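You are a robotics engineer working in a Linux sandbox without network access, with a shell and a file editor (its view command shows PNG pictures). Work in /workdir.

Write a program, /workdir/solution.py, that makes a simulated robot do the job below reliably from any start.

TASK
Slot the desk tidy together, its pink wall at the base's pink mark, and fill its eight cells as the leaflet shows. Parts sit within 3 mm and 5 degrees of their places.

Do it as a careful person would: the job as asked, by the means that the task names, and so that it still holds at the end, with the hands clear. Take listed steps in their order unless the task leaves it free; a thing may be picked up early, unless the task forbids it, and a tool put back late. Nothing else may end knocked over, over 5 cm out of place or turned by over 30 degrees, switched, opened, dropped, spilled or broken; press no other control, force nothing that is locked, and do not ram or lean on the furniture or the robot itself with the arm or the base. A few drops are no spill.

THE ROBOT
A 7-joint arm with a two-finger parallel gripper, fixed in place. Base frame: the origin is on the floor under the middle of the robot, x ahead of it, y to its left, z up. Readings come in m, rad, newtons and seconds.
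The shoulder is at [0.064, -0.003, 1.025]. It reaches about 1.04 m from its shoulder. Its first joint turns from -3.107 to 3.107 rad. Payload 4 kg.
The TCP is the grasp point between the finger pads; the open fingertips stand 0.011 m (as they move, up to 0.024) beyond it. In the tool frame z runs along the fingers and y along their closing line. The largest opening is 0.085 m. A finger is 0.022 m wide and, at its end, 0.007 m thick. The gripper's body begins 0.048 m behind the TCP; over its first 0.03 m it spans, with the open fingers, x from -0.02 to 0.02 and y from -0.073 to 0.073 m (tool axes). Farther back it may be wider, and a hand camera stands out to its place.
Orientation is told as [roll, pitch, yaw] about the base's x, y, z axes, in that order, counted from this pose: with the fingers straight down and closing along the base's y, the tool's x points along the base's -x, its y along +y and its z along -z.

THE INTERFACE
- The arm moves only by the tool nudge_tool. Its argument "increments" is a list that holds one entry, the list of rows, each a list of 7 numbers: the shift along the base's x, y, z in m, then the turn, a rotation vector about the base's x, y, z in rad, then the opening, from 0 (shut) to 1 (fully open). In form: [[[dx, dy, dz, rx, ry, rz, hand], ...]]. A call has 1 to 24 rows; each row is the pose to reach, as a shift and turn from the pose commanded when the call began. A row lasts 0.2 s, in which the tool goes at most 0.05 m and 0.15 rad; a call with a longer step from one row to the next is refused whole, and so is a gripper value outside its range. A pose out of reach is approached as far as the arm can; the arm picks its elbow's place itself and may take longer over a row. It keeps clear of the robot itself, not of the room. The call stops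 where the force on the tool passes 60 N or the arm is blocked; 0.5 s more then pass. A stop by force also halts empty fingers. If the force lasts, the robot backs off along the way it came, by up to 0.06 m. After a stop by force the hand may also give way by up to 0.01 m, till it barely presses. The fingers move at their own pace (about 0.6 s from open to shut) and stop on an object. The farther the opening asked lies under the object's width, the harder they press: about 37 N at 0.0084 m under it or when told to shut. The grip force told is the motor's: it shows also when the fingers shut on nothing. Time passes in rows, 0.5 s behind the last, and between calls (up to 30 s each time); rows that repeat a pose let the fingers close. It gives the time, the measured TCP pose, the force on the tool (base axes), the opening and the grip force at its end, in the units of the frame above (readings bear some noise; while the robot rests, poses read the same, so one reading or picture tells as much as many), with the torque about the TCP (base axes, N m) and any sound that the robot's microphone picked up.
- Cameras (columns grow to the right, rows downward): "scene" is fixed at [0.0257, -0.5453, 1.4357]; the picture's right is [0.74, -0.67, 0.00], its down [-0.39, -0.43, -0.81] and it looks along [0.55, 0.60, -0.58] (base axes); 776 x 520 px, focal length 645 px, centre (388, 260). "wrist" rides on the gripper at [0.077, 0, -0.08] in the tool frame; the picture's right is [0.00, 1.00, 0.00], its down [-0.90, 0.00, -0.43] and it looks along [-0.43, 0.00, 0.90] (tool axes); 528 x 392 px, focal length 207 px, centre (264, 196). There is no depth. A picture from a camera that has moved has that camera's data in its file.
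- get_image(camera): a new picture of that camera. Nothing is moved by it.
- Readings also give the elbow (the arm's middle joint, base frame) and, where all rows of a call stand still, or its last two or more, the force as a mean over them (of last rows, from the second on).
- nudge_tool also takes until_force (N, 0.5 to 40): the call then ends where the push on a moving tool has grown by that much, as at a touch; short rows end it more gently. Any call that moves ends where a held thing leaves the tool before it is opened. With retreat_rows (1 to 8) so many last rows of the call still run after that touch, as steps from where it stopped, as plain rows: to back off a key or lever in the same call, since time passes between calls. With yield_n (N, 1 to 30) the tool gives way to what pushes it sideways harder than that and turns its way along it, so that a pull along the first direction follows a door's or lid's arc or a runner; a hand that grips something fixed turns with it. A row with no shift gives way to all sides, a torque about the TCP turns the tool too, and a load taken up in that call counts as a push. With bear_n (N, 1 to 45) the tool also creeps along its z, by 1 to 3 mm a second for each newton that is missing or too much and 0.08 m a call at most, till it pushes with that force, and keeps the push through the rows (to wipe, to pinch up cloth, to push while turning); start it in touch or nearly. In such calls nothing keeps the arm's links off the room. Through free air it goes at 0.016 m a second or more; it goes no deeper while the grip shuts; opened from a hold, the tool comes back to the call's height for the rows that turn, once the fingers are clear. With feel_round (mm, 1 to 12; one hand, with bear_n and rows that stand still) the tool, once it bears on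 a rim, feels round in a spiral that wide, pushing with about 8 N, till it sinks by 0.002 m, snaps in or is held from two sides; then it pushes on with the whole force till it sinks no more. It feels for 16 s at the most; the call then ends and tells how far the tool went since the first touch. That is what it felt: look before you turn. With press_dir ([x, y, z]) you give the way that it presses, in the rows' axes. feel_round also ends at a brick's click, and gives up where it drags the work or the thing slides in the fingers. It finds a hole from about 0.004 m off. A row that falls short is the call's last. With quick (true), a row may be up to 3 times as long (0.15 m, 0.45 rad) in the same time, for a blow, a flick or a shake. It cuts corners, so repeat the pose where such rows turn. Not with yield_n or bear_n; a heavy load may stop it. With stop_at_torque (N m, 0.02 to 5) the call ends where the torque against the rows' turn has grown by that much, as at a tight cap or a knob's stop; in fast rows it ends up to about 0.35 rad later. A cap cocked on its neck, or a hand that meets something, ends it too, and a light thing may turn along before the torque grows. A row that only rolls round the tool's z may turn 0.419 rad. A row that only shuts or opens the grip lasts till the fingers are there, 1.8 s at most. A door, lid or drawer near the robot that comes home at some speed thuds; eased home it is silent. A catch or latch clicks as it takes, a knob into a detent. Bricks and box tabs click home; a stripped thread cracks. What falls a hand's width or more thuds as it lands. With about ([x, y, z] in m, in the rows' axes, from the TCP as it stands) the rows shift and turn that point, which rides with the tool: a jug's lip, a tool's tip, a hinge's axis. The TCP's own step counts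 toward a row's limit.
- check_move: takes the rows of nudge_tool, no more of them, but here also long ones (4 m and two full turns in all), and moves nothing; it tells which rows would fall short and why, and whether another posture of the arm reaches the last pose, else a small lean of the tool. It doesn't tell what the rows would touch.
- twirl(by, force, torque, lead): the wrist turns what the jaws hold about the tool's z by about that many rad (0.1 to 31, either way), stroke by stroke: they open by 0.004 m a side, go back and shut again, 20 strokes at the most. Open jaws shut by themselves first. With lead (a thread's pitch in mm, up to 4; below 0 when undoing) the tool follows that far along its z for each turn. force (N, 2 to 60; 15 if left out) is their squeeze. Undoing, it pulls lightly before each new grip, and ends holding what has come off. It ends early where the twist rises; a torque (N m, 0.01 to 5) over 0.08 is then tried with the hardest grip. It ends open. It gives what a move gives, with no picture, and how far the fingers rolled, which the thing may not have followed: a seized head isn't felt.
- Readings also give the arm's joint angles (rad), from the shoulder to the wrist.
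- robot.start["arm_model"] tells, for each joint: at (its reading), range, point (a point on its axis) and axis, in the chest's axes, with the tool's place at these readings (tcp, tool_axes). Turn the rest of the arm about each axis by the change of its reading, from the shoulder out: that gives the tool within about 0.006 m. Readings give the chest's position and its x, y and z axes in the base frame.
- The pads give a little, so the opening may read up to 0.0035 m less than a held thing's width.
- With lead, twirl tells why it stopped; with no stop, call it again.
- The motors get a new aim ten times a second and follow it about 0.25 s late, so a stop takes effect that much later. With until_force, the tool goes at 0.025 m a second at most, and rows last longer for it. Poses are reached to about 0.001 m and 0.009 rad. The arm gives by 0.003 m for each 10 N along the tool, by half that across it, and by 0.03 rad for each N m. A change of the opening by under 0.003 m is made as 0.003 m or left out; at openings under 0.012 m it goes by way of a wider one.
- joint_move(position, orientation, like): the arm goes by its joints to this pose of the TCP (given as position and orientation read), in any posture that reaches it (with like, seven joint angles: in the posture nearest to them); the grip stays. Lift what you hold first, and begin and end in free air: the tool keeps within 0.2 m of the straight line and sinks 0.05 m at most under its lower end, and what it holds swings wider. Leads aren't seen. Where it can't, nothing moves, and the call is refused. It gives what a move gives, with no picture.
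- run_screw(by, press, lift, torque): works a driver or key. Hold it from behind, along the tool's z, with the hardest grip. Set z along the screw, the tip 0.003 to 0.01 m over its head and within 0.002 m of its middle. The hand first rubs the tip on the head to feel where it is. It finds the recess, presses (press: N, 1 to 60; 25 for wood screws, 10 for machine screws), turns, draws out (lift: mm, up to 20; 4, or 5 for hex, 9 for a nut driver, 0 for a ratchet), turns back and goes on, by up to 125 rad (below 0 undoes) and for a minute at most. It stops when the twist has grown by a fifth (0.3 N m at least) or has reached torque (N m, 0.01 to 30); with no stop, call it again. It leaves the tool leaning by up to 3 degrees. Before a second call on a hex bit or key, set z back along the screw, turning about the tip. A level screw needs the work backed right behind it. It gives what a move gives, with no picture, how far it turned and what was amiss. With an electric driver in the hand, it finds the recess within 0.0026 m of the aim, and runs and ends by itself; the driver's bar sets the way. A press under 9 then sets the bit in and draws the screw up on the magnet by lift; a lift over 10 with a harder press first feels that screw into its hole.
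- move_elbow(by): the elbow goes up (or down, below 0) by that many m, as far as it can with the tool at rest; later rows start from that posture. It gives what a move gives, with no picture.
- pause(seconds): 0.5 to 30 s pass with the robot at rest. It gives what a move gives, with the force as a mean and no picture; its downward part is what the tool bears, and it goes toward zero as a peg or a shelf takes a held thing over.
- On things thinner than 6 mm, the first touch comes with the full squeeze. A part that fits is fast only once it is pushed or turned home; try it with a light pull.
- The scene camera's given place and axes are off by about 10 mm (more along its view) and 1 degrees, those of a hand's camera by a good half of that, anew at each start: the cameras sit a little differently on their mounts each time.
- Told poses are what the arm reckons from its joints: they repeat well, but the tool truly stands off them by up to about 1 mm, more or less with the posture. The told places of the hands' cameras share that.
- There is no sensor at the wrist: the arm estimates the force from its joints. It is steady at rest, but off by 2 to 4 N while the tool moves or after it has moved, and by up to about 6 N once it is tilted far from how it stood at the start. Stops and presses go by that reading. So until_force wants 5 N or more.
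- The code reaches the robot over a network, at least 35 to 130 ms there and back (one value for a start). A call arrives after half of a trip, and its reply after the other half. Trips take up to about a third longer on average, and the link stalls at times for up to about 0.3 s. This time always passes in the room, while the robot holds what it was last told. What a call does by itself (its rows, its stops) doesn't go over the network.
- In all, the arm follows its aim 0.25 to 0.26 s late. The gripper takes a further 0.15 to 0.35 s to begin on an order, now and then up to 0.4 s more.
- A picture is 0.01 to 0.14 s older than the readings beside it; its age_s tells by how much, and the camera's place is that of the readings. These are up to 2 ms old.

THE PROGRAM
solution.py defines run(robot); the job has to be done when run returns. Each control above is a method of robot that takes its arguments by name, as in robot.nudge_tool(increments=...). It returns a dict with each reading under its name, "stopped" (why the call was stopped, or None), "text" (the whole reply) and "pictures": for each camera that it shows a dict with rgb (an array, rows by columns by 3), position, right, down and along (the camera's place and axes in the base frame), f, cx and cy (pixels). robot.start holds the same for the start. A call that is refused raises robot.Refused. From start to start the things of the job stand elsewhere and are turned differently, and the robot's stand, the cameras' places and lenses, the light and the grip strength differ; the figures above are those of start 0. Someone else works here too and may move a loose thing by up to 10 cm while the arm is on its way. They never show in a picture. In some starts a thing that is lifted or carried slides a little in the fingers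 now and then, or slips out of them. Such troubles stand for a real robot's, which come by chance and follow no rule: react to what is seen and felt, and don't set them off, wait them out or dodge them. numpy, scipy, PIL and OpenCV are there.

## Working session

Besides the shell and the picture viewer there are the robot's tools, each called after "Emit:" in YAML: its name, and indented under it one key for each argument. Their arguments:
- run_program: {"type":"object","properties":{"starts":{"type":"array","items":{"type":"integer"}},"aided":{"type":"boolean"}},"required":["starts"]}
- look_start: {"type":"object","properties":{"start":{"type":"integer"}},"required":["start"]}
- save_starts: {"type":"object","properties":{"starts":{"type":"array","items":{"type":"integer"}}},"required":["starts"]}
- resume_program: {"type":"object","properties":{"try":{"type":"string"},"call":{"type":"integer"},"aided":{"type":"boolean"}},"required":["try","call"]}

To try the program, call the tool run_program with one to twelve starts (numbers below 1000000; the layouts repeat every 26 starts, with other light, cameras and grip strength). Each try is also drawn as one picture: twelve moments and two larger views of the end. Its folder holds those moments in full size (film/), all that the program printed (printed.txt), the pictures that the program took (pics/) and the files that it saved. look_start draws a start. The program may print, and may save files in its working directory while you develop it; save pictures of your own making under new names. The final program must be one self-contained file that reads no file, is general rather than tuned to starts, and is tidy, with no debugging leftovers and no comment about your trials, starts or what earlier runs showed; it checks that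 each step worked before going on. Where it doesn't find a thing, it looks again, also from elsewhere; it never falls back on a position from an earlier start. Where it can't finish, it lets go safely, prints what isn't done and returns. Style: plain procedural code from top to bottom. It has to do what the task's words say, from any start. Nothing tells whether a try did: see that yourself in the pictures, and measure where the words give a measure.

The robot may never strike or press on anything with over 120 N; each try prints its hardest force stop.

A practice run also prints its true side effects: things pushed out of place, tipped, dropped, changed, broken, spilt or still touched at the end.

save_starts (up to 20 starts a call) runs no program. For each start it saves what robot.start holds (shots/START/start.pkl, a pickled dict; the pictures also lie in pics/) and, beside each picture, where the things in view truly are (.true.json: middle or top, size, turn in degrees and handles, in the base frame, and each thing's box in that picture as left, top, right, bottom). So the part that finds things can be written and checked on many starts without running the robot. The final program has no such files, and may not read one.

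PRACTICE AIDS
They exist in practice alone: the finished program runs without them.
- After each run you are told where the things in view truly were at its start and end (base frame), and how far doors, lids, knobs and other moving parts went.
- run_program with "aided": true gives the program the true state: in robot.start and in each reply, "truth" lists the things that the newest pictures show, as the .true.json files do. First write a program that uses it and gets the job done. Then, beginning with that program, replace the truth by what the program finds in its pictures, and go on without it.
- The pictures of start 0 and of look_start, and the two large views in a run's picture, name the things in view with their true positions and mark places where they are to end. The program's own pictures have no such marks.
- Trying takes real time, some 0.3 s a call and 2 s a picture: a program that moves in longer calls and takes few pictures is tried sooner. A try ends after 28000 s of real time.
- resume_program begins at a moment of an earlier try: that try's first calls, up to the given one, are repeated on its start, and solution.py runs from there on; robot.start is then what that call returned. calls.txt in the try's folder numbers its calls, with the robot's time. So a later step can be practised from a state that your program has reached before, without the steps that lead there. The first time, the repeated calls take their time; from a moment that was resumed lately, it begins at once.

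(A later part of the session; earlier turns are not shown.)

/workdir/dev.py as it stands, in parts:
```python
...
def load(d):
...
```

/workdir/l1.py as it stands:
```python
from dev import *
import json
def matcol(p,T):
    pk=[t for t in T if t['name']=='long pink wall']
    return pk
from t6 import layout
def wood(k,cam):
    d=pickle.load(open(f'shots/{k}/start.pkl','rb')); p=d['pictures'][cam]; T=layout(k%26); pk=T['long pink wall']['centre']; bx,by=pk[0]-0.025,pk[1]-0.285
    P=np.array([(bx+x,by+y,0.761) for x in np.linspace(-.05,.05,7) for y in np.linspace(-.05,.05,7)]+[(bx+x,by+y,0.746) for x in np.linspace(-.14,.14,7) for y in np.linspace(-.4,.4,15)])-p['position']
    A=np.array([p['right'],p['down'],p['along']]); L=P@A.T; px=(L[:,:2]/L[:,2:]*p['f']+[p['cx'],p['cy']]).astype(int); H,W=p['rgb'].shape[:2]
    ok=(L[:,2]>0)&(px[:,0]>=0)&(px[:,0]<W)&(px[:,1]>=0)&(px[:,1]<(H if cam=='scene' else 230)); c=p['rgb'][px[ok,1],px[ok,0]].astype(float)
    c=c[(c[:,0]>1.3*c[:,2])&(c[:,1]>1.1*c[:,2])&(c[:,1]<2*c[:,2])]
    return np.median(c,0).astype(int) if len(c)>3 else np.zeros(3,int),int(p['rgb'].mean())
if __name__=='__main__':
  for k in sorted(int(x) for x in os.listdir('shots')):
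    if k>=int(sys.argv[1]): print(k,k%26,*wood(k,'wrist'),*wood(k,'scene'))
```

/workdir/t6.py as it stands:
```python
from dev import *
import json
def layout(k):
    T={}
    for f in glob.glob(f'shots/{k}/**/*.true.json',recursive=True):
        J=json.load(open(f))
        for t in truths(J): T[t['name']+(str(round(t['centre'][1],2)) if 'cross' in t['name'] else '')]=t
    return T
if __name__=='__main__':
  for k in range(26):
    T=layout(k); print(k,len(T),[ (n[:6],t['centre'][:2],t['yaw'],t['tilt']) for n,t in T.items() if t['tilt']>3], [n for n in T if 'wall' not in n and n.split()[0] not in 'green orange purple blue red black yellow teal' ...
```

View /workdir/v/m.png

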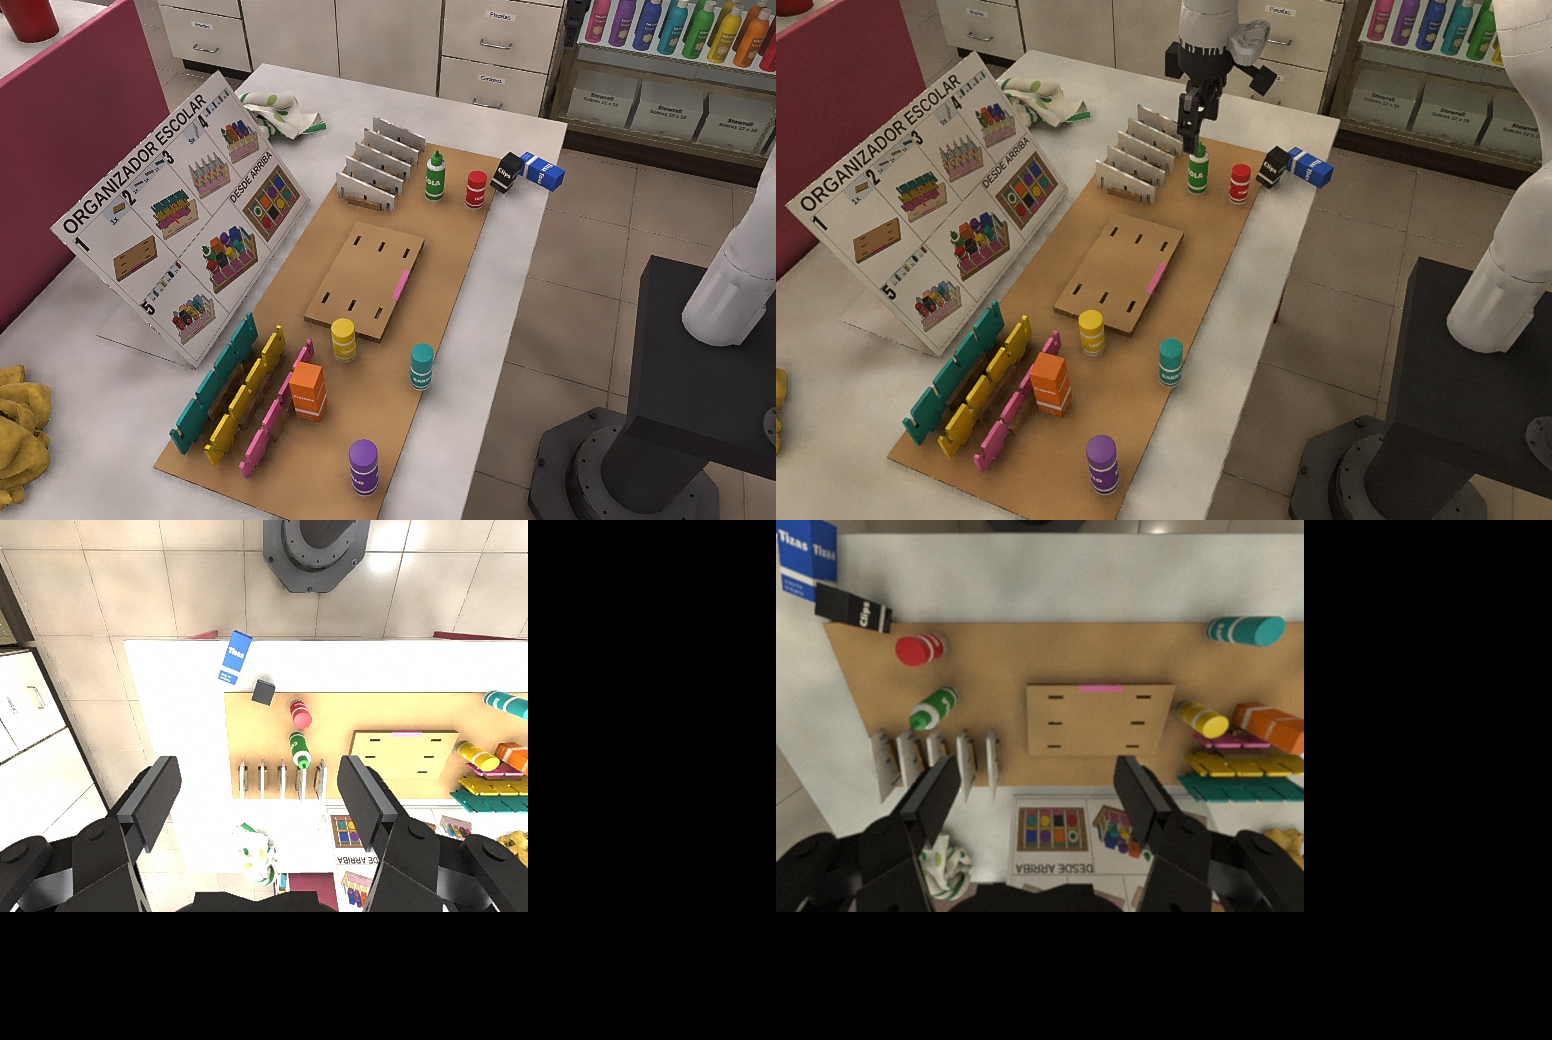

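Emit:
save_starts:
  starts: [720,721,722,723,724,725,726,727,728,729,730,731,732,733,734,735,736,737,738,739]

```text
shots/720: start.pkl, pics/000_scene.true.json, pics/000_wrist.true.json
shots/721: start.pkl, pics/000_scene.true.json, pics/000_wrist.true.json
shots/722: start.pkl, pics/000_scene.true.json, pics/000_wrist.true.json
shots/723: start.pkl, pics/000_scene.true.json, pics/000_wrist.true.json
shots/724: start.pkl, pics/000_scene.true.json, pics/000_wrist.true.json
shots/725: start.pkl, pics/000_scene.true.json, pics/000_wrist.true.json
shots/726: start.pkl, pics/000_scene.true.json, pics/000_wrist.true.json
shots/727: start.pkl, pics/000_scene.true.json, pics/000_wrist.true.json
shots/728: start.pkl, pics/000_scene.true.json, pics/000_wrist.true.json
shots/729: start.pkl, pics/000_scene.true.json, pics/000_wrist.true.json
shots/730: start.pkl, pics/000_scene.true.json, pics/000_wrist.true.json
shots/731: start.pkl, pics/000_scene.true.json, pics/000_wrist.true.json
shots/732: start.pkl, pics/000_scene.true.json, pics/000_wrist.true.json
shots/733: start.pkl, pics/000_scene.true.json, pics/000_wrist.true.json
shots/734: start.pkl, pics/000_scene.true.json, pics/000_wrist.true.json
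shots/735: start.pkl, pics/000_scene.true.json, pics/000_wrist.true.json
shots/736: start.pkl, pics/000_scene.true.json, pics/000_wrist.true.json
shots/737: start.pkl, pics/000_scene.true.json, pics/000_wrist.true.json
shots/738: start.pkl, pics/000_scene.true.json, pics/000_wrist.true.json
shots/739: start.pkl, pics/000_scene.true.json, pics/000_wrist.true.json
```

Emit:
save_starts:
  starts: [740,741,742,743,744,745,746,747,748,749,750,751,752,753,754,755,756,757,758,759]

```text
shots/740: start.pkl, pics/000_scene.true.json, pics/000_wrist.true.json
shots/741: start.pkl, pics/000_scene.true.json, pics/000_wrist.true.json
shots/742: start.pkl, pics/000_scene.true.json, pics/000_wrist.true.json
shots/743: start.pkl, pics/000_scene.true.json, pics/000_wrist.true.json
shots/744: start.pkl, pics/000_scene.true.json, pics/000_wrist.true.json
shots/745: start.pkl, pics/000_scene.true.json, pics/000_wrist.true.json
shots/746: start.pkl, pics/000_scene.true.json, pics/000_wrist.true.json
shots/747: start.pkl, pics/000_scene.true.json, pics/000_wrist.true.json
shots/748: start.pkl, pics/000_scene.true.json, pics/000_wrist.true.json
shots/749: start.pkl, pics/000_scene.true.json, pics/000_wrist.true.json
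shots/750: start.pkl, pics/000_scene.true.json, pics/000_wrist.true.json
shots/751: start.pkl, pics/000_scene.true.json, pics/000_wrist.true.json
shots/752: start.pkl, pics/000_scene.true.json, pics/000_wrist.true.json
shots/753: start.pkl, pics/000_scene.true.json, pics/000_wrist.true.json
shots/754: start.pkl, pics/000_scene.true.json, pics/000_wrist.true.json
shots/755: start.pkl, pics/000_scene.true.json, pics/000_wrist.true.json
shots/756: start.pkl, pics/000_scene.true.json, pics/000_wrist.true.json
shots/757: start.pkl, pics/000_scene.true.json, pics/000_wrist.true.json
shots/758: start.pkl, pics/000_scene.true.json, pics/000_wrist.true.json
shots/759: start.pkl, pics/000_scene.true.json, pics/000_wrist.true.json
```

Emit:
save_starts:
  starts: [760,761,762,763,764,765,766,767,768,769,770,771,772,773,774,775,776,777,778,779]

```text
shots/760: start.pkl, pics/000_scene.true.json, pics/000_wrist.true.json
shots/761: start.pkl, pics/000_scene.true.json, pics/000_wrist.true.json
shots/762: start.pkl, pics/000_scene.true.json, pics/000_wrist.true.json
shots/763: start.pkl, pics/000_scene.true.json, pics/000_wrist.true.json
shots/764: start.pkl, pics/000_scene.true.json, pics/000_wrist.true.json
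shots/765: start.pkl, pics/000_scene.true.json, pics/000_wrist.true.json
shots/766: start.pkl, pics/000_scene.true.json, pics/000_wrist.true.json
shots/767: start.pkl, pics/000_scene.true.json, pics/000_wrist.true.json
shots/768: start.pkl, pics/000_scene.true.json, pics/000_wrist.true.json
shots/769: start.pkl, pics/000_scene.true.json, pics/000_wrist.true.json
shots/770: start.pkl, pics/000_scene.true.json, pics/000_wrist.true.json
shots/771: start.pkl, pics/000_scene.true.json, pics/000_wrist.true.json
shots/772: start.pkl, pics/000_scene.true.json, pics/000_wrist.true.json
shots/773: start.pkl, pics/000_scene.true.json, pics/000_wrist.true.json
shots/774: start.pkl, pics/000_scene.true.json, pics/000_wrist.true.json
shots/775: start.pkl, pics/000_scene.true.json, pics/000_wrist.true.json
shots/776: start.pkl, pics/000_scene.true.json, pics/000_wrist.true.json
shots/777: start.pkl, pics/000_scene.true.json, pics/000_wrist.true.json
shots/778: start.pkl, pics/000_scene.true.json, pics/000_wrist.true.json
shots/779: start.pkl, pics/000_scene.true.json, pics/000_wrist.true.json
```

Emit:
save_starts:
  starts: [780,781,782,783,784,785,786,787,788,789,790,791,792,793,794,795,796,797,798,799]

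```text
shots/780: start.pkl, pics/000_scene.true.json, pics/000_wrist.true.json
shots/781: start.pkl, pics/000_scene.true.json, pics/000_wrist.true.json
shots/782: start.pkl, pics/000_scene.true.json, pics/000_wrist.true.json
shots/783: start.pkl, pics/000_scene.true.json, pics/000_wrist.true.json
shots/784: start.pkl, pics/000_scene.true.json, pics/000_wrist.true.json
shots/785: start.pkl, pics/000_scene.true.json, pics/000_wrist.true.json
shots/786: start.pkl, pics/000_scene.true.json, pics/000_wrist.true.json
shots/787: start.pkl, pics/000_scene.true.json, pics/000_wrist.true.json
shots/788: start.pkl, pics/000_scene.true.json, pics/000_wrist.true.json
shots/789: start.pkl, pics/000_scene.true.json, pics/000_wrist.true.json
shots/790: start.pkl, pics/000_scene.true.json, pics/000_wrist.true.json
shots/791: start.pkl, pics/000_scene.true.json, pics/000_wrist.true.json
shots/792: start.pkl, pics/000_scene.true.json, pics/000_wrist.true.json
shots/793: start.pkl, pics/000_scene.true.json, pics/000_wrist.true.json
shots/794: start.pkl, pics/000_scene.true.json, pics/000_wrist.true.json
shots/795: start.pkl, pics/000_scene.true.json, pics/000_wrist.true.json
shots/796: start.pkl, pics/000_scene.true.json, pics/000_wrist.true.json
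shots/797: start.pkl, pics/000_scene.true.json, pics/000_wrist.true.json
shots/798: start.pkl, pics/000_scene.true.json, pics/000_wrist.true.json
shots/799: start.pkl, pics/000_scene.true.json, pics/000_wrist.true.json
```

Emit:
save_starts:
  starts: [800,801,802,803,804,805,806,807,808,809,810,811,812,813,814,815,816,817,818,621]

```text
shots/800: start.pkl, pics/000_scene.true.json, pics/000_wrist.true.json
shots/801: start.pkl, pics/000_scene.true.json, pics/000_wrist.true.json
shots/802: start.pkl, pics/000_scene.true.json, pics/000_wrist.true.json
shots/803: start.pkl, pics/000_scene.true.json, pics/000_wrist.true.json
shots/804: start.pkl, pics/000_scene.true.json, pics/000_wrist.true.json
shots/805: start.pkl, pics/000_scene.true.json, pics/000_wrist.true.json
shots/806: start.pkl, pics/000_scene.true.json, pics/000_wrist.true.json
shots/807: start.pkl, pics/000_scene.true.json, pics/000_wrist.true.json
shots/808: start.pkl, pics/000_scene.true.json, pics/000_wrist.true.json
shots/809: start.pkl, pics/000_scene.true.json, pics/000_wrist.true.json
shots/810: start.pkl, pics/000_scene.true.json, pics/000_wrist.true.json
shots/811: start.pkl, pics/000_scene.true.json, pics/000_wrist.true.json
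shots/812: start.pkl, pics/000_scene.true.json, pics/000_wrist.true.json
shots/813: start.pkl, pics/000_scene.true.json, pics/000_wrist.true.json
shots/814: start.pkl, pics/000_scene.true.json, pics/000_wrist.true.json
shots/815: start.pkl, pics/000_scene.true.json, pics/000_wrist.true.json
shots/816: start.pkl, pics/000_scene.true.json, pics/000_wrist.true.json
shots/817: start.pkl, pics/000_scene.true.json, pics/000_wrist.true.json
shots/818: start.pkl, pics/000_scene.true.json, pics/000_wrist.true.json
shots/621: start.pkl, pics/000_scene.true.json, pics/000_wrist.true.json
```

```bash
cd /workdir && cat > l2.py <<'E'
from l1 import *
R=[]
for k in sorted(int(x) for x in os.listdir('shots')):
    c,m=wood(k,'wrist'); d=pickle.load(open(f'shots/{k}/start.pkl','rb')); R.append((c[1] if c[1] else -1,m,k,k%26,c,np.round(d['position'],2),np.round(d['orientation'],1)))
R.sort(key=lambda r:r[1])
print(len(R))
for r in R[:6]+R[-12:]: print(*r)
G=np.array([r[0] for r in R if r[0]>0]); print(np.percentile(G,[0,2,10,50,90,98,100]))
E
python l2.py
```

```text
146
-1 68 7 7 [0 0 0] [0.28 0.36 1.06] [ 0.  0. -0.]
84 70 10 10 [111  84  51] [0.46 0.25 1.06] [0. 0. 0.]
77 70 746 18 [98 77 48] [0.52 0.1  1.01] [0. 0. 0.]
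88 74 782 2 [116  88  57] [0.28 0.36 1.05] [0. 0. 0.]
99 75 784 4 [123  99  66] [0.28 0.36 1.09] [0. 0. 0.]
94 76 723 21 [119  94  62] [0.34 0.25 1.02] [0. 0. 0.]
128 122 708 6 [154 128  89] [ 0.45 -0.11  1.06] [0. 0. 0.]
135 122 754 0 [165 135  89] [0.42 0.18 1.07] [0. 0. 0.]
123 122 775 21 [149 123  86] [ 0.49 -0.24  1.02] [0. 0. 0.]
137 125 728 0 [167 137  91] [0.43 0.17 1.01] [0. 0. 0.]
129 127 25 25 [160 129  90] [ 0.4  -0.29  1.01] [0. 0. 0.]
132 129 4 4 [153 132  94] [ 0.41 -0.2   1.09] [0. 0. 0.]
151 131 801 21 [190 151  97] [0.51 0.2  1.  ] [ 0. -0.  0.]
138 136 15 15 [172 138  87] [ 0.54 -0.08  1.02] [ 0. -0.  0.]
138 140 752 24 [186 138  86] [ 0.53 -0.08  1.02] [ 0.  0. -0.]
128 145 813 7 [160 128  89] [ 0.5  -0.22  1.01] [0. 0. 0.]
251 186 621 23 [255 251 175] [ 0.4  -0.23  1.09] [0. 0. 0.]
254 202 794 14 [255 254 186] [ 0.54 -0.03  1.01] [ 0. -0.  0.]
[ 77.    87.52  94.8  112.   134.2  144.92 254.  ]
```

```bash
cd /workdir && ls && wc -l src/*.py && diff -rq src src_v9; cat build.py
```

```text
build.py
cal.pkl
cal0.py
cal1.py
cal2.py
cases.pkl
col.py
dev.py
e1.py
e2.py
e3.py
e4.py
e5.py
e6.py
e7.py
ed.py
exp_lib.py
held.pkl
l1.py
l2.py
leaf.py
m1.py
m2.py
m3.py
m4.py
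m5.py
m6.py
m7.py
m8.py
m9.py
mont.py
o1.txt
o2.txt
p1.py
p2.py
p3.py
p4.py
pics
q1.py
q10.py
q11.py
q12.py
q2.py
q3.py
q4.py
q5.py
q6.py
q7.py
q8.py
q9.py
r1.py
r10.py
r2.py
r3.py
r4.py
r5.py
r6.py
r7.py
r8.py
r9.py
rect.py
runs
s1.py
s2.py
s3.py
s4.py
s5.py
shots
snap.py
snaps.pkl
sol.py
solution.py
src
src_v1
src_v2
src_v3
src_v4
src_v5
src_v6
src_v7
src_v8
src_v9
st.py
start0
t1.py
t2.py
t3.py
t4.py
t5.py
t6.py
t7.py
t8.py
tail.py
u1.py
u10.py
u2.py
u3.py
u4.py
u4b.py
u5.py
u6.py
u7.py
u8.py
u9.py
v
v1.py
v2.py
v3.py
worlds.pkl
x_drag.py
x_drop.py
x_drop2.py
x_slip.py
x_stop.py
x_tol.py
x_walls.py
  258 src/a_shapes.py
  535 src/b_vision.py
  419 src/c_plan.py
  111 src/d_motion.py
  244 src/e_find.py
  323 src/f_steps.py
 1890 total
import glob,sys,base64,os
src=''.join(open(f).read() for f in sorted(glob.glob('/workdir/src/*.py')))
open('/workdir/sol.py','w').write(src)
a=sys.argv[1:]
if a[:1]==['final']: open('/workdir/solution.py','w').write(src); sys.exit()
extra=''; res=None
for x in a:
    if x.endswith('.pkl'): res=(int(os.path.basename(x)[1:-4]),base64.b64encode(open(x,'rb').read()).decode())
    elif x.endswith('.py'): extra=open(x).read()
open('/workdir/solution.py','w').write(src+f'\n_EXTRA={extra!r}\n_RESUME={res!r}\n'+open('/workdir/tail.py').read())
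```

```bash
cd /workdir && cat src/b_vision.py
```

```text
# ---------------------------------------------------------------- pictures

MOUNT = shift(0.077, 0, -0.08) @ turn('y', -25.5) @ turn('z', 90)
WOOD = np.array([150., 119., 80.])
# colour: (hue, its tolerance, least saturation)
HUES = {'red': (1, 9, 0.55), 'orange': (22, 6.5, 0.68), 'wood': (33, 6, 0.35), 'yellow': (48, 10, 0.62),
        'green': (118, 26, 0.35), 'teal': (175, 22, 0.35), 'blue': (224, 18, 0.4), 'purple': (278, 22, 0.35),
        'pink': (336, 15, 0.3)}


def ramp(values, low, high):
    return np.clip((values - low) / (high - low), 0, 1)


def make_view(picture, opening):
    """A wrist picture with the tool pose that it was taken from."""
    axes = Rotation.from_matrix(np.column_stack([picture[k] for k in ('right', 'down', 'along')])).as_matrix()
    return SimpleNamespace(rgb=picture['rgb'], f=picture['f'], centre=np.array([picture['cx'], picture['cy']]) - 0.5,
                           told=pose(picture['position'], axes) @ inverse(MOUNT), opening=opening, maps={})


def tool_of(w, view):
    return pose(-w.offset) @ view.told


def camera_of(w, view):
    return tool_of(w, view) @ w.mount


def to_pixels(view, local):
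    """Pixels for points in the camera's frame."""
    return local[..., :2] / np.maximum(local[..., 2:], 1e-3) * view.f + view.centre


def project(w, view, points):
    return to_pixels(view, apply(inverse(camera_of(w, view)), points))


def rays_of(view, camera, pixels):
    return unit(np.column_stack([(pixels - view.centre) / view.f, np.ones(len(pixels))])) @ camera[:3, :3].T


def sample(image, pixels):
    return map_coordinates(image, [pixels[..., 1], pixels[..., 0]], order=1, mode='constant')


def silhouette(w, view, things):
    """A mask, a little too large, of where the things show."""
    mask = np.zeros(view.rgb.shape[:2], np.float32)
    for one in things:
        to_camera = inverse(camera_of(w, view)) @ one.pose
        for part in one.pieces:
            local = apply(to_camera, part.corners)
            if local[:, 2].min() > 0.002:
                cv2.fillConvexPoly(mask, cv2.convexHull(np.round(to_pixels(view, local)).astype(np.int32)), 1)
    return cv2.dilate(mask, np.ones((7, 7), np.uint8))


def shade(w, view, colour):
    """How much each pixel is of a colour, from 0 to 1; 'free' is what the hand doesn't hide."""
    if colour in view.maps:
        return view.maps[colour]
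    if colour == 'free':
        hand = make_hand(view.opening)
        hand.pose = tool_of(w, view)
        result = 1 - silhouette(w, view, [hand])
        result[int(view.centre[1] + 0.78 * view.f):] = 0
    elif colour == 'rgb':
        result = view.rgb * w.balance
    elif colour == 'hsv':
        result = cv2.cvtColor(cv2.GaussianBlur(shade(w, view, 'rgb'), (0, 0), 0.6) / 255, cv2.COLOR_RGB2HSV)
    else:
        hue, saturation, value = np.moveaxis(shade(w, view, 'hsv'), 2, 0)
        if colour == 'hole':
            around = cv2.morphologyEx(value, cv2.MORPH_CLOSE, np.ones((27, 27), np.uint8))
            result = ramp(1 - value / (around + 0.01), 0.15, 0.55)
        elif colour == 'white':
            result = ramp(saturation, 0.38, 0.18) * ramp(value, 0.2, 0.35)
        elif colour == 'black':
            result = ramp(saturation, 0.65, 0.5) * ramp(value + 0.28 * saturation, 0.36, 0.28)
        else:
            middle, tolerance, least = HUES[colour]
            off = np.abs((hue - middle + 180) % 360 - 180)
            result = (ramp(off, 1.4 * tolerance, 0.8 * tolerance) * ramp(saturation, least - 0.1, least + 0.05)
                      * ramp(value, 0.06, 0.12))
    view.maps[colour] = result.astype(np.float32)
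    return view.maps[colour]


# ---------------------------------------------------------------- fitting models to pictures

def outline(w, view, group, others):
    """Points on the borders of the group's pieces that should show in the view.

    Gives the points, their pixels, the outward directions in the picture, and the colours inside and outside.
    """
    camera = camera_of(w, view)
    points, ahead, colours = [], [], []
    for one in group:
        to_camera = inverse(camera) @ one.pose
        for part in one.pieces:
            local = apply(to_camera, part.corners)
            if part.colour == 'wood' or local[:, 2].min() < 0.01:
                continue
            pixels = to_pixels(view, local)
            ring = cv2.convexHull(pixels.astype(np.float32), returnPoints=False).ravel()
            lengths = np.linalg.norm(pixels[np.roll(ring, -1)] - pixels[ring], axis=1)
            marks = np.r_[0, np.cumsum(lengths)]
            along = np.linspace(0, marks[-1], int(np.clip(marks[-1] / 3, 8, 120)), endpoint=False) + 0.5
            edge = np.clip(np.searchsorted(marks, along) - 1, 0, len(ring) - 1)
            a, b = part.corners[ring[edge]], part.corners[np.roll(ring, -1)[edge]]
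            spot = a + (b - a) * np.clip((along - marks[edge]) / (lengths[edge] + 1e-9), 0, 1)[:, None]
            points.append(apply(one.pose, spot))
            ahead.append(apply(one.pose, spot + unit(b - a) * 1e-4))
            colours += [part.colour] * len(spot)
    if not points:
        return np.zeros((0, 3)), np.zeros((0, 2)), np.zeros((0, 2)), np.zeros((0, 2), object)
    points, colours = np.vstack(points), np.array(colours, object)
    pixels = project(w, view, points)
    normals = unit(project(w, view, np.vstack(ahead)) - pixels) @ np.array([[0, -1], [1, 0]])
    free = shade(w, view, 'free')
    keep = np.flatnonzero(np.minimum(sample(free, pixels + 3 * normals), sample(free, pixels - 3 * normals)) > 0.99)
    points, pixels, normals, colours = points[keep], pixels[keep], normals[keep], colours[keep]
    scene, origin = group + others, camera[:3, 3]
    depth, inside = cast(scene, origin, rays_of(view, camera, pixels - 0.3 * normals))
    beyond, outside = cast(scene, origin, rays_of(view, camera, pixels + 2 * normals))
    reach = np.linalg.norm(points - origin, axis=1)
    keep = (inside == colours) & (outside != colours) & (depth > reach - 0.006) & (beyond > reach - 0.012)
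    return points[keep], pixels[keep], normals[keep], np.column_stack([inside, outside])[keep]


def find_edges(w, view, pixels, normals, colours, span):
    """Looks across each border for the step from its colour to another. Gives the offsets and the steps' sizes."""
    steps = np.arange(-span - 3, span + 3.01, 0.5)
    track = pixels[:, None] + steps[None, :, None] * normals[:, None]
    rgb = shade(w, view, 'rgb')
    profile = np.stack([sample(rgb[..., k], track) for k in range(3)], -1)
    slope = np.linalg.norm(profile[:, 5:-3] - profile[:, 3:-5], axis=2)
    match, white = np.zeros(track.shape[:2]), colours[:, 0] == 'white'
    for colour in set(colours[:, 0]):
        match[colours[:, 0] == colour] = sample(shade(w, view, colour), track[colours[:, 0] == colour])
    drop = match[:, :-8] - match[:, 8:]
    drop[white] = np.maximum(drop, 0.5 * ramp(slope, 10, 20) * np.minimum(match[:, :-8], match[:, 8:]))[white]
    for colour in set(colours[white, 1]) - {'', 'wood'}:
        banded = white & (colours[:, 1] == colour)
        beyond = sample(shade(w, view, colour), track[banded])
        drop[banded] = beyond[:, 8:] - beyond[:, :-8]
    free = sample(shade(w, view, 'free'), track) > 0.99
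    drop, steps = np.clip(drop, 0, 1) * free[:, :-8] * free[:, 8:], steps[4:-4]
    merit = np.minimum(slope, 25 + 0.1 * slope) * drop * np.exp(-0.5 * (steps / (span + 1)) ** 2)
    rows, best = np.arange(len(pixels)), merit.argmax(1)
    close = np.abs(steps[None] - steps[best][:, None]) <= 1.0
    best = (slope * close).argmax(1)
    close = np.abs(steps[None] - steps[best][:, None]) <= 1.5
    weight = np.clip(slope - 0.6 * slope[rows, best][:, None], 0, None) * close + 1e-9
    blur = (colours == 'black') @ (0.5, -0.5)  # black looks half a pixel smaller than it is
    return (weight * steps).sum(1) / weight.sum(1) + blur, drop[rows, best] * ramp(slope[rows, best], 4, 10)


def edge_equations(w, view, group, others, span):
    """Per border point: the point, how its pixel moves outwards as it moves, the offset found and its weight."""
    points, pixels, normals, colours = outline(w, view, group, others)
    if not len(points):
        return points, points, np.zeros(0), np.zeros(0)
    offsets, sizes = find_edges(w, view, pixels, normals, colours, span)
    camera = camera_of(w, view)
    local = apply(inverse(camera), points)
    inwards = -(normals * local[:, :2]).sum(1) / local[:, 2]
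    gradient = np.column_stack([normals, inwards]) * (view.f / local[:, 2:]) @ camera[:3, :3].T
    return points, gradient, offsets, ramp(sizes, 0.2, 0.5)


def motion_rows(frame, points, gradient):
    """How the pixels move with a twist of the points in this frame."""
    local, along = apply(inverse(frame), points), gradient @ frame[:3, :3]
    return np.hstack([along, np.cross(local, along)])


def solve(rows, offsets, weights, drift, slack, scale):
    """Robust least squares step. The unknowns have drifted from where they are expected within their slack."""
    step = np.zeros(len(slack))
    for width in (4 * scale, 2 * scale, scale, scale, scale):
        robust = weights / (1 + ((rows @ step - offsets) / width) ** 2)
        scaled = rows * slack
        step = slack * np.linalg.solve(scaled.T @ (scaled * robust[:, None]) + np.eye(len(slack)),
                                       scaled.T @ (robust * offsets) - drift / slack)
    return step


def slack_of(x=0.0, y=0.0, z=0.0, roll=0.0, pitch=0.0, yaw=0.0):
    """How far a fit may expect to move, in mm and degrees."""
    return np.r_[np.array([x, y, z]) * MM, np.radians([roll, pitch, yaw])] + 1e-7


def fit(w, views, group, others, slack, spans=(6, 4, 3, 2), frame=None):
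    """Moves the group as one body onto the edges in the views. Gives the share of its borders that is found.

    In that share the few borders that alone tell of some way of moving count for more.
    """
    frame = pose(apply(group[0].pose, group[0].middle)) if frame is None else frame
    starts, total = [one.pose for one in group], np.eye(4)
    for span in spans:
        parts = [edge_equations(w, view, group, others, span) for view in views]
        points, gradient, offsets, weights = (np.concatenate(p) for p in zip(*parts))
        if weights.sum() < 8:
            return 0.0
        rows = motion_rows(frame @ total, points, gradient)
        step = solve(rows, offsets, 0.2 * weights, untwist(total), slack, 0.25 * span)
        total = total @ twist(step)
        for one, start in zip(group, starts):
            one.pose = frame @ total @ inverse(frame) @ start
    leverage = (rows @ inverse(rows.T @ rows + np.diag(slack_of(1, 1, 1, 1, 1, 1) ** -2)) * rows).sum(1)
    found = weights * (np.abs(rows @ step - offsets) < 1.0)
    return np.average(found, weights=leverage) * len(found) / (len(found) + 15)


def calibrate(w, views, base, spans):
    """Fits the camera's place on the hand together with the base's pose. Gives the share of borders found."""
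    frame, first, total, found = base.pose, w.mount, np.zeros(12), 0.0
    slack = np.r_[slack_of(30, 30, 10, yaw=10), slack_of(10, 10, 10, 1.5, 1.5, 1.5)]
    for span in spans:
        parts = []
        for view in views:
            points, gradient, offsets, weights = edge_equations(w, view, [base], [], span)
            parts.append((np.hstack([motion_rows(base.pose, points, gradient),
                                     -motion_rows(camera_of(w, view), points, gradient)]), offsets, weights))
        rows, offsets, weights = (np.concatenate(p) for p in zip(*parts))
        step = solve(rows, offsets, weights, total, slack, 0.25 * span)
        total += step
        base.pose, w.mount = frame @ twist(total[:6]), first @ twist(total[6:])
        found = (weights * (np.abs(rows @ step - offsets) < 1.0)).sum() / (len(weights) + 15)
    for view in views:
        view.maps.pop('free', None)
    return found


def balance_colours(w, views, base):
    """Sets the colour gains so that the base's bare top looks as wood does under white light."""
    spots = apply(base.pose, np.array(list(itertools.product((-0.024, 0, 0.024), (-0.04, -0.02, 0, 0.02, 0.04), [0]))))
    seen = []
    for view in views:
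        pixels = project(w, view, spots)
        pixels = pixels[sample(shade(w, view, 'free'), pixels) > 0.99]
        seen.append(np.column_stack([sample(view.rgb[..., k].astype(float), pixels) for k in range(3)]))
        view.maps.clear()
    w.balance = WOOD / np.median(np.vstack(seen), axis=0)


# ---------------------------------------------------------------- searching the table

CELL = 2 * MM
GRID = np.stack(np.meshgrid(np.arange(0.15, 0.95, CELL), np.arange(-0.65, 0.85, CELL), indexing='ij'), -1)


def cells_of(points):
    """The column and row of the table's grid under each point."""
    return np.round((points[:, 1::-1] - GRID[0, 0, ::-1]) / CELL).astype(np.int32)


def layer(w, views, colours, height, hiding=()):
    """A map of the table at one height: how well the views agree on these colours. Steep views count most."""
    spots = np.dstack([GRID, np.full(GRID.shape[:2], height)]).astype(np.float32)
    total, count = np.zeros((2,) + GRID.shape[:2], np.float32)
    for view in views:
        camera = camera_of(w, view).astype(np.float32)
        rays = spots - camera[:3, 3]
        pixels = to_pixels(view, rays @ camera[:3, :3]).astype(np.float32)
        free = shade(w, view, 'free') * (1 - silhouette(w, view, hiding))
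        weight = cv2.remap(free, pixels, None, cv2.INTER_LINEAR) * (rays[..., 2] ** 2 / (rays ** 2).sum(2)) ** 4
        total += weight * cv2.remap(sum(shade(w, view, c) for c in colours), pixels, None, cv2.INTER_LINEAR)
        count += weight
    return total / np.maximum(count, 0.003)


def stamp(corners_list, placing, size):
    """The top view of some pieces as a small picture in the table's grid."""
    picture = np.zeros((size * 4, size * 4), np.uint8)
    for corners in corners_list:
        spots = apply(placing, corners)[:, 1::-1] / CELL * 4 + size * 2 - 0.5
        cv2.fillConvexPoly(picture, cv2.convexHull(np.round(spots).astype(np.int32)), 255)
    return cv2.resize(picture, (size, size), interpolation=cv2.INTER_AREA).astype(np.float32) / 255


def propose(evidence, corners_list, rest, yaws, count, gap):
    """The likeliest poses at which a footprint, resting so, fills the evidence and has none from a gap around it."""
    cells = int(gap / CELL)
    reach = max(np.linalg.norm(apply(rest, c)[:, :2], axis=1).max() for c in corners_list)
    size = 2 * (int(reach / CELL) + cells) + 11
    best, best_yaw = np.full(evidence.shape, -1.0, np.float32), np.zeros(evidence.shape)
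    for yaw in yaws:
        inside = stamp(corners_list, turn('z', yaw) @ rest, size)
        grown = cv2.dilate(inside, cv2.getStructuringElement(cv2.MORPH_ELLIPSE, (2 * cells + 1,) * 2))
        around = cv2.dilate(grown, np.ones((7, 7))) - grown
        score = cv2.filter2D(evidence, -1, inside / inside.sum() - around / around.sum())
        best_yaw[score > best] = yaw
        best = np.maximum(best, score)
    found = []
    while len(found) < count and best.max() > 0.12:
        at = np.unravel_index(best.argmax(), best.shape)
        found.append(shift(*GRID[at], 0) @ turn('z', best_yaw[at]) @ rest)
        cv2.fillConvexPoly(best, cv2.convexHull(cells_of(apply(found[-1], np.vstack(corners_list)))), -1)
        cv2.circle(best, (int(at[1]), int(at[0])), 12, -1, -1)
    return found


def find_base(w, views, base, height):
    """Finds the bare base by its six slots and its mark."""
    evidence = layer(w, views, ('hole', 'pink'), height)
    marks, tried = [p.corners for p in base.pieces[1:]], []
    for guess in propose(evidence, marks, shift(0, 0, height), range(0, 360, 3), 4, 0.002):
        base.pose = guess
        tried.append((fit(w, views, [base], [], slack_of(20, 20, 15, 1, 1, 10)), base.pose))
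    found, base.pose = max(tried, key=lambda t: t[0], default=(0, None))
    return found


def beyond_mat(w, points):
    """How far the points are outside the mat's edges, seen from above."""
    mat = w.scenery[0]
    return (np.abs(points[..., :2] - mat.pose[:2, 3]) - mat.corners.max(0)[:2]).max(-1)


def guesses(w, views, one, others, count):
    """Poses in which the thing might stand or lie on the table."""
    corners, floor = [p.corners for p in one.pieces], w.table + 3 * MM
    hiding = [other for other in others if other.kind != 'base']
    near_mat = (beyond_mat(w, GRID) < (0.01 if one.colour == 'white' else 0.25)).astype(np.float32)

    def evidence(height, widest):
        seen = layer(w, views, [one.colour], height, hiding)
        return near_mat * cv2.morphologyEx(seen, cv2.MORPH_TOPHAT, np.ones((int(widest / CELL) | 1,) * 2))

    if one.is_wall:
        foot = w.mat - one.corners[:, 2].min()
        seen = evidence(foot + (one.top - 4 * MM if one.kind == 'long' else 0.034), 0.04)
        found = propose(seen, corners, shift(0, 0, foot), range(0, 180, 3), count, 0.006)
        return found + [p @ turn('z', 180) for p in found if one.kind == 'cross']
    seen = np.minimum(evidence(floor + 0.012, 0.08), evidence(floor + one.body - 0.008, 0.08))
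    upright = propose(seen, corners, shift(0, 0, floor), range(0, 90, 15) if one.kind == 'box' else [0], count, 0.01)
    lying = propose(evidence(floor + 0.7 * one.width, 0.08), corners,
                    shift(-one.top / 2, 0, floor + one.width / 2) @ turn('y', 90), range(0, 180, 10), count, 0.01)
    return upright + lying + [p @ shift(0, 0, one.top) @ turn('x', 180) for p in lying]


def guesses_by_notches(w, views, one, others):
    """Poses in which a cross wall might lie flat beside the mat. It is as white as the table, but for its notches."""
    dark = layer(w, views, ['hole'], w.mat, others) * (np.abs(beyond_mat(w, GRID) - 0.04) < 0.06)
    return [guess for face in (90, -90) for guess in propose(
        dark, one.notches, shift(0, 0, w.table + 4 * MM) @ turn('x', face), range(0, 360, 5), 3, 0.002)]


def coverage(w, views, one, others):
    """How much of the thing's visible surface has its colour, and how many pixels that is judged by.

    The colour tells little where the same is behind the thing, as the table is for white. A long wall looks much
    the same all along, so its colour counts against it where it shows beyond its ends.
    """
    region = one
    if one.kind == 'long':
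        region = thing('', '', one.colour, [block(one.colour, (-150, 150), (-3, 3), (0, one.top / MM))])
        region.pose = one.pose
    total = count = telling = 0.0
    for view in views:
        pixels, camera = project(w, view, apply(one.pose, region.corners)), camera_of(w, view)
        low, high = np.maximum(pixels.min(0), 0), np.minimum(pixels.max(0), view.rgb.shape[1::-1])
        if (high - low).min() < 1:
            continue
        step, eye = max(1.5, np.sqrt(np.prod(high - low) / 2500)), camera[:3, 3]
        pixels = np.stack(np.meshgrid(*(np.arange(a, b, step) for a, b in zip(low, high))), -1).reshape(-1, 2)
        pixels = pixels[sample(shade(w, view, 'free'), pixels) > 0.99]
        pixels = pixels[cast([region], eye, rays_of(view, camera, pixels))[1] == one.colour]
        rays, seen = rays_of(view, camera, pixels), sample(shade(w, view, one.colour), pixels)
        depth, backdrop = cast(others, eye, rays)
        backdrop[np.isinf(depth) & (beyond_mat(w, eye + rays * (w.mat - eye[2]) / rays[:, 2:]) > -0.004)] = 'white'
        shows, vague = cast([one], eye, rays)[0] < depth, backdrop == one.colour
        total += step ** 2 * (seen * np.where(vague, 0.075, 1))[shows].sum()
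        count += step ** 2 * (np.where(vague, 0.15, 1)[shows].sum() + (region is not one) * seen[~shows & ~vague].sum())
        telling += step ** 2 * (shows & ~vague).sum()
    return total / (count + 1), telling


def best_fit(w, views, one, others, starts, slack, spans, frame=None):
    """Fits the thing from each of some poses and leaves it at the best. Gives its rating."""
    tried = []
    for one.pose in starts:
        share = fit(w, views, [one], others, slack, spans, frame)
        tried.append((share * coverage(w, views, one, others)[0], one.pose))
    rating, one.pose = max(tried, key=lambda t: t[0])
    return rating


def squared(one):
    """The nearest pose in which the thing stands upright or lies level."""
    up = one.pose[2, :3]
    wanted = np.eye(3)[np.abs(up).argmax()] * np.sign(up[np.abs(up).argmax()])
    if one.kind == 'tube' and abs(up[2]) < 0.7:
        wanted = unit(up * (1, 1, 0))
    return one.pose @ about(one.middle, twist(np.r_[0, 0, 0, np.cross(wanted, up)]))


def settle(w, views, one, others, spans=(8, 5, 3, 2)):
    """Fits a thing at rest and rates the result. It is taken to lean only if that fits better."""
    given, square = one.pose, squared(one)
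    slack = slack_of(6, 6, 1, 0.5, 0.5, 5) if one.is_wall else slack_of(8, 8, 3, 0.2, 0.2, 12)
    rating = best_fit(w, views, one, others, [square], slack, spans)
    if one.is_wall and rating > 0.05:
        starts = [one.pose @ shift(x * MM, 0, 0) for x in (0, -12, 12, -24, 24, -44, 44)]
        rating = best_fit(w, views, one, others, starts, slack, spans[1:])
    elif 0.1 < rating < 0.45:
        starts = [shift(x * MM, y * MM, 0) @ one.pose for x, y in ((0, 0), (6, 0), (-6, 0), (0, 6), (0, -6))]
        rating = best_fit(w, views, one, others, starts + [square], slack, (4, 3, 2))
    level_pose = one.pose
    beyond = beyond_mat(w, apply(one.pose, np.vstack([one.middle, one.corners])))
    doubtful = rating < (0.55 if one.is_wall else 0.2) or (beyond[0] > -0.003 and beyond.min() < 0)
    if (doubtful and rating > 0.05) or tilt(square[:3, :3] @ given[2, :3]) > 2:
        pitched = [level_pose @ shift(0, 0, 0.006) @ turn('y', a) for a in (-5, 5) if one.is_wall and rating > 0.2]
        leaning = best_fit(w, views, one, others, [given, level_pose] + pitched, slack_of(5, 5, 3, 6, 6, 5), spans[1:])
        rating, one.pose = (leaning, one.pose) if leaning > 1.2 * rating else (rating, level_pose)
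    return rating


def nearest_views(w, views, one, count):
    """The views that show the thing from nearest by."""
    corners, middle = apply(one.pose, one.corners), apply(one.pose, one.middle)
    showing = [v for v in views if sample(shade(w, v, 'free'), project(w, v, corners)).mean() > 0.3]
    return sorted(showing, key=lambda v: np.linalg.norm(camera_of(w, v)[:3, 3] - middle))[:count]


def search(w, views, one, others, starts):
    """The poses in which the thing may rest near these, each with its rating."""
    results = []
    for one.pose in starts:
        near = nearest_views(w, views, one, 3)
        if near:
            results.append((settle(w, near, one, others), one.pose))
    one.pose = None
    return results


def colour_gauge(w, views, colour, others):
    """A function that tells for points in space how well the views agree that something of this colour is there."""
    solids, maps = others + [one for one in w.scenery if one.kind != 'slope'], []
    for view in views:
        camera, seen = camera_of(w, view), cv2.GaussianBlur(shade(w, view, colour), (0, 0), 1)[::2, ::2]
        pixels = 2.0 * np.indices(seen.shape)[::-1].reshape(2, -1).T
        depth, colours = cast(solids, camera[:3, 3], rays_of(view, camera, pixels))
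        colours[np.isinf(depth)] = 'white'
        useless = (colours == colour).reshape(seen.shape) | (shade(w, view, 'free')[::2, ::2] < 1)
        depth = np.where(cv2.dilate(useless.astype(np.uint8), np.ones((3, 3))), -1, depth.reshape(seen.shape))
        maps.append((view, inverse(camera).astype(np.float32), np.pad(seen, 1), np.pad(depth, 1, constant_values=-1)))

    def gauge(points):
        total, count, points = 0.2, 0.7, points.astype(np.float32)
        for view, to_camera, seen, depth in maps:
            local = apply(to_camera, points)
            column, row = np.clip(to_pixels(view, local) / 2 + 1.5, 0, np.array(seen.shape[::-1]) - 1).astype(int).T
            shows = np.linalg.norm(local, axis=1) < depth[row, column] + 0.002
            total, count = total + shows * seen[row, column], count + shows
        return total / count * (points[:, 2] > w.table)

    return gauge


def rim_of(one, margin):
    """Points all round a wall, in its plane and a little outside its outline."""
    flat = one.corners[:, ::2] + margin * np.sign(one.corners - one.middle)[:, ::2]
    ring = flat[ConvexHull(flat).vertices]
    ring = np.vstack([np.linspace(a, b, int(np.linalg.norm(b - a) / 0.02 + 0.7), endpoint=False)
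                      for a, b in zip(ring, np.roll(ring, 1, axis=0))])
    return np.insert(ring, 1, 0, axis=1)


def hunt(w, views, one, others):
    """Like search, but for any pose at all: many trial poses grope their way into the thing's colour."""
    gauge, random = colour_gauge(w, views, one.colour, others), w.random
    points = np.vstack([0.85 * p.corners + 0.15 * p.corners.mean(0) for p in one.pieces if p.colour == one.colour])
    points = points[np.unique(np.round(points / 0.012), axis=0, return_index=True)[1]] - one.middle

    weights = np.full(len(points), 1 / len(points))
    if one.is_wall:
        rim = rim_of(one, 0.005) - one.middle
        points, weights = np.vstack([points, rim]), np.r_[weights, np.full(len(rim), -0.7 / len(rim))]

    cues = [(gauge, points, weights)]
    if one.kind == 'cross':
        gaps = np.array([(n[:, 0].mean(), 0, z * n[:, 2].max()) for n in one.notches for z in (0.3, 0.55, 0.8)])
        gaps = np.vstack([gaps + (x, 0, 0) for x in (0, -0.008, 0.008)]) - one.middle
        cues.append((colour_gauge(w, views, 'hole', others), gaps, np.repeat((0.6, -0.3, -0.3), 9) / 9))

    def rate(middles, turns):
        turned = turns.as_matrix().transpose(0, 2, 1)
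        return sum(tell((middles[:, None] + spots @ turned).reshape(-1, 3)).reshape(len(middles), -1) @ shares
                   for tell, spots, shares in cues)

    spots = GRID[::3, ::3][(np.abs(GRID[::3, ::3] - w.base.pose[:2, 3]) < (0.28, 0.55)).all(2)]
    spots = np.vstack([np.column_stack([spots, np.full(len(spots), w.mat + z)]) for z in np.arange(0.004, 0.14, 0.01)])
    chances = gauge(spots).astype(float) ** 12
    middles = spots[random.choice(len(spots), 6000, p=chances / chances.sum())]
    turns = Rotation.from_quat(random.normal(size=(len(middles), 4)))
    rates = rate(middles, turns)
    for keep, stride in zip(np.geomspace(600, 60, 90).astype(int), np.geomspace(0.015, 0.0015, 90)):
        best = np.argsort(-rates)[:keep]
        middles, turns, rates = middles[best], turns[best], rates[best]
        steps = random.normal(size=(keep, 6)) * random.uniform(0, stride, (keep, 6))
        moved, turned = middles + steps[:, :3], turns * Rotation.from_rotvec(steps[:, 3:] / 0.03)
        better = rate(moved, turned) > rates
        middles[better] = moved[better]
        turns = Rotation.from_quat(np.where(better[:, None], turned.as_quat(), turns.as_quat()))
        rates = rate(middles, turns)
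    results, tried = [], []
    for k in np.argsort(-rates):
        one.pose = pose(middles[k], turns[k].as_matrix()) @ pose(-one.middle)
        extent = np.r_[middles[k], np.ptp(apply(one.pose, one.corners), axis=0)]
        near = nearest_views(w, views, one, 4)
        if near and len(tried) < 4 and all(np.abs(extent - other).max() > 0.008 for other in tried):
            tried.append(extent)
            flips = [one.pose @ about(one.middle, turn(axis, angle)) for axis, angle in
                     [('x', 0), ('x', 180), ('y', 180), ('z', 180)][:4 if one.kind == 'cross' else 2]]
            best_fit(w, near, one, others, flips, slack_of(6, 6, 6, 10, 10, 10), (10, 6, 4, 3, 2))
            results.append((settle(w, near, one, others), one.pose))
    one.pose = None
    return results


def find_mat(w, views):
    """The middle of the mat that the base lies on, and its depth and length in mm."""
    wood = layer(w, views, ['wood'], w.mat, [one for one in w.things if one.pose is not None and one.kind != 'base'])
    patches = cv2.morphologyEx((wood > 0.5).astype(np.uint8), cv2.MORPH_OPEN, np.ones((9, 9)))
    labels = cv2.connectedComponents(patches)[1]
    under_base = tuple(np.round((w.base.pose[:2, 3] - GRID[0, 0]) / CELL).astype(int))
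    spots = GRID[labels == labels[under_base]]
    low, high = spots.min(0), spots.max(0)
    return shift(*(low + high) / 2, w.mat), *(high - low) / MM
```

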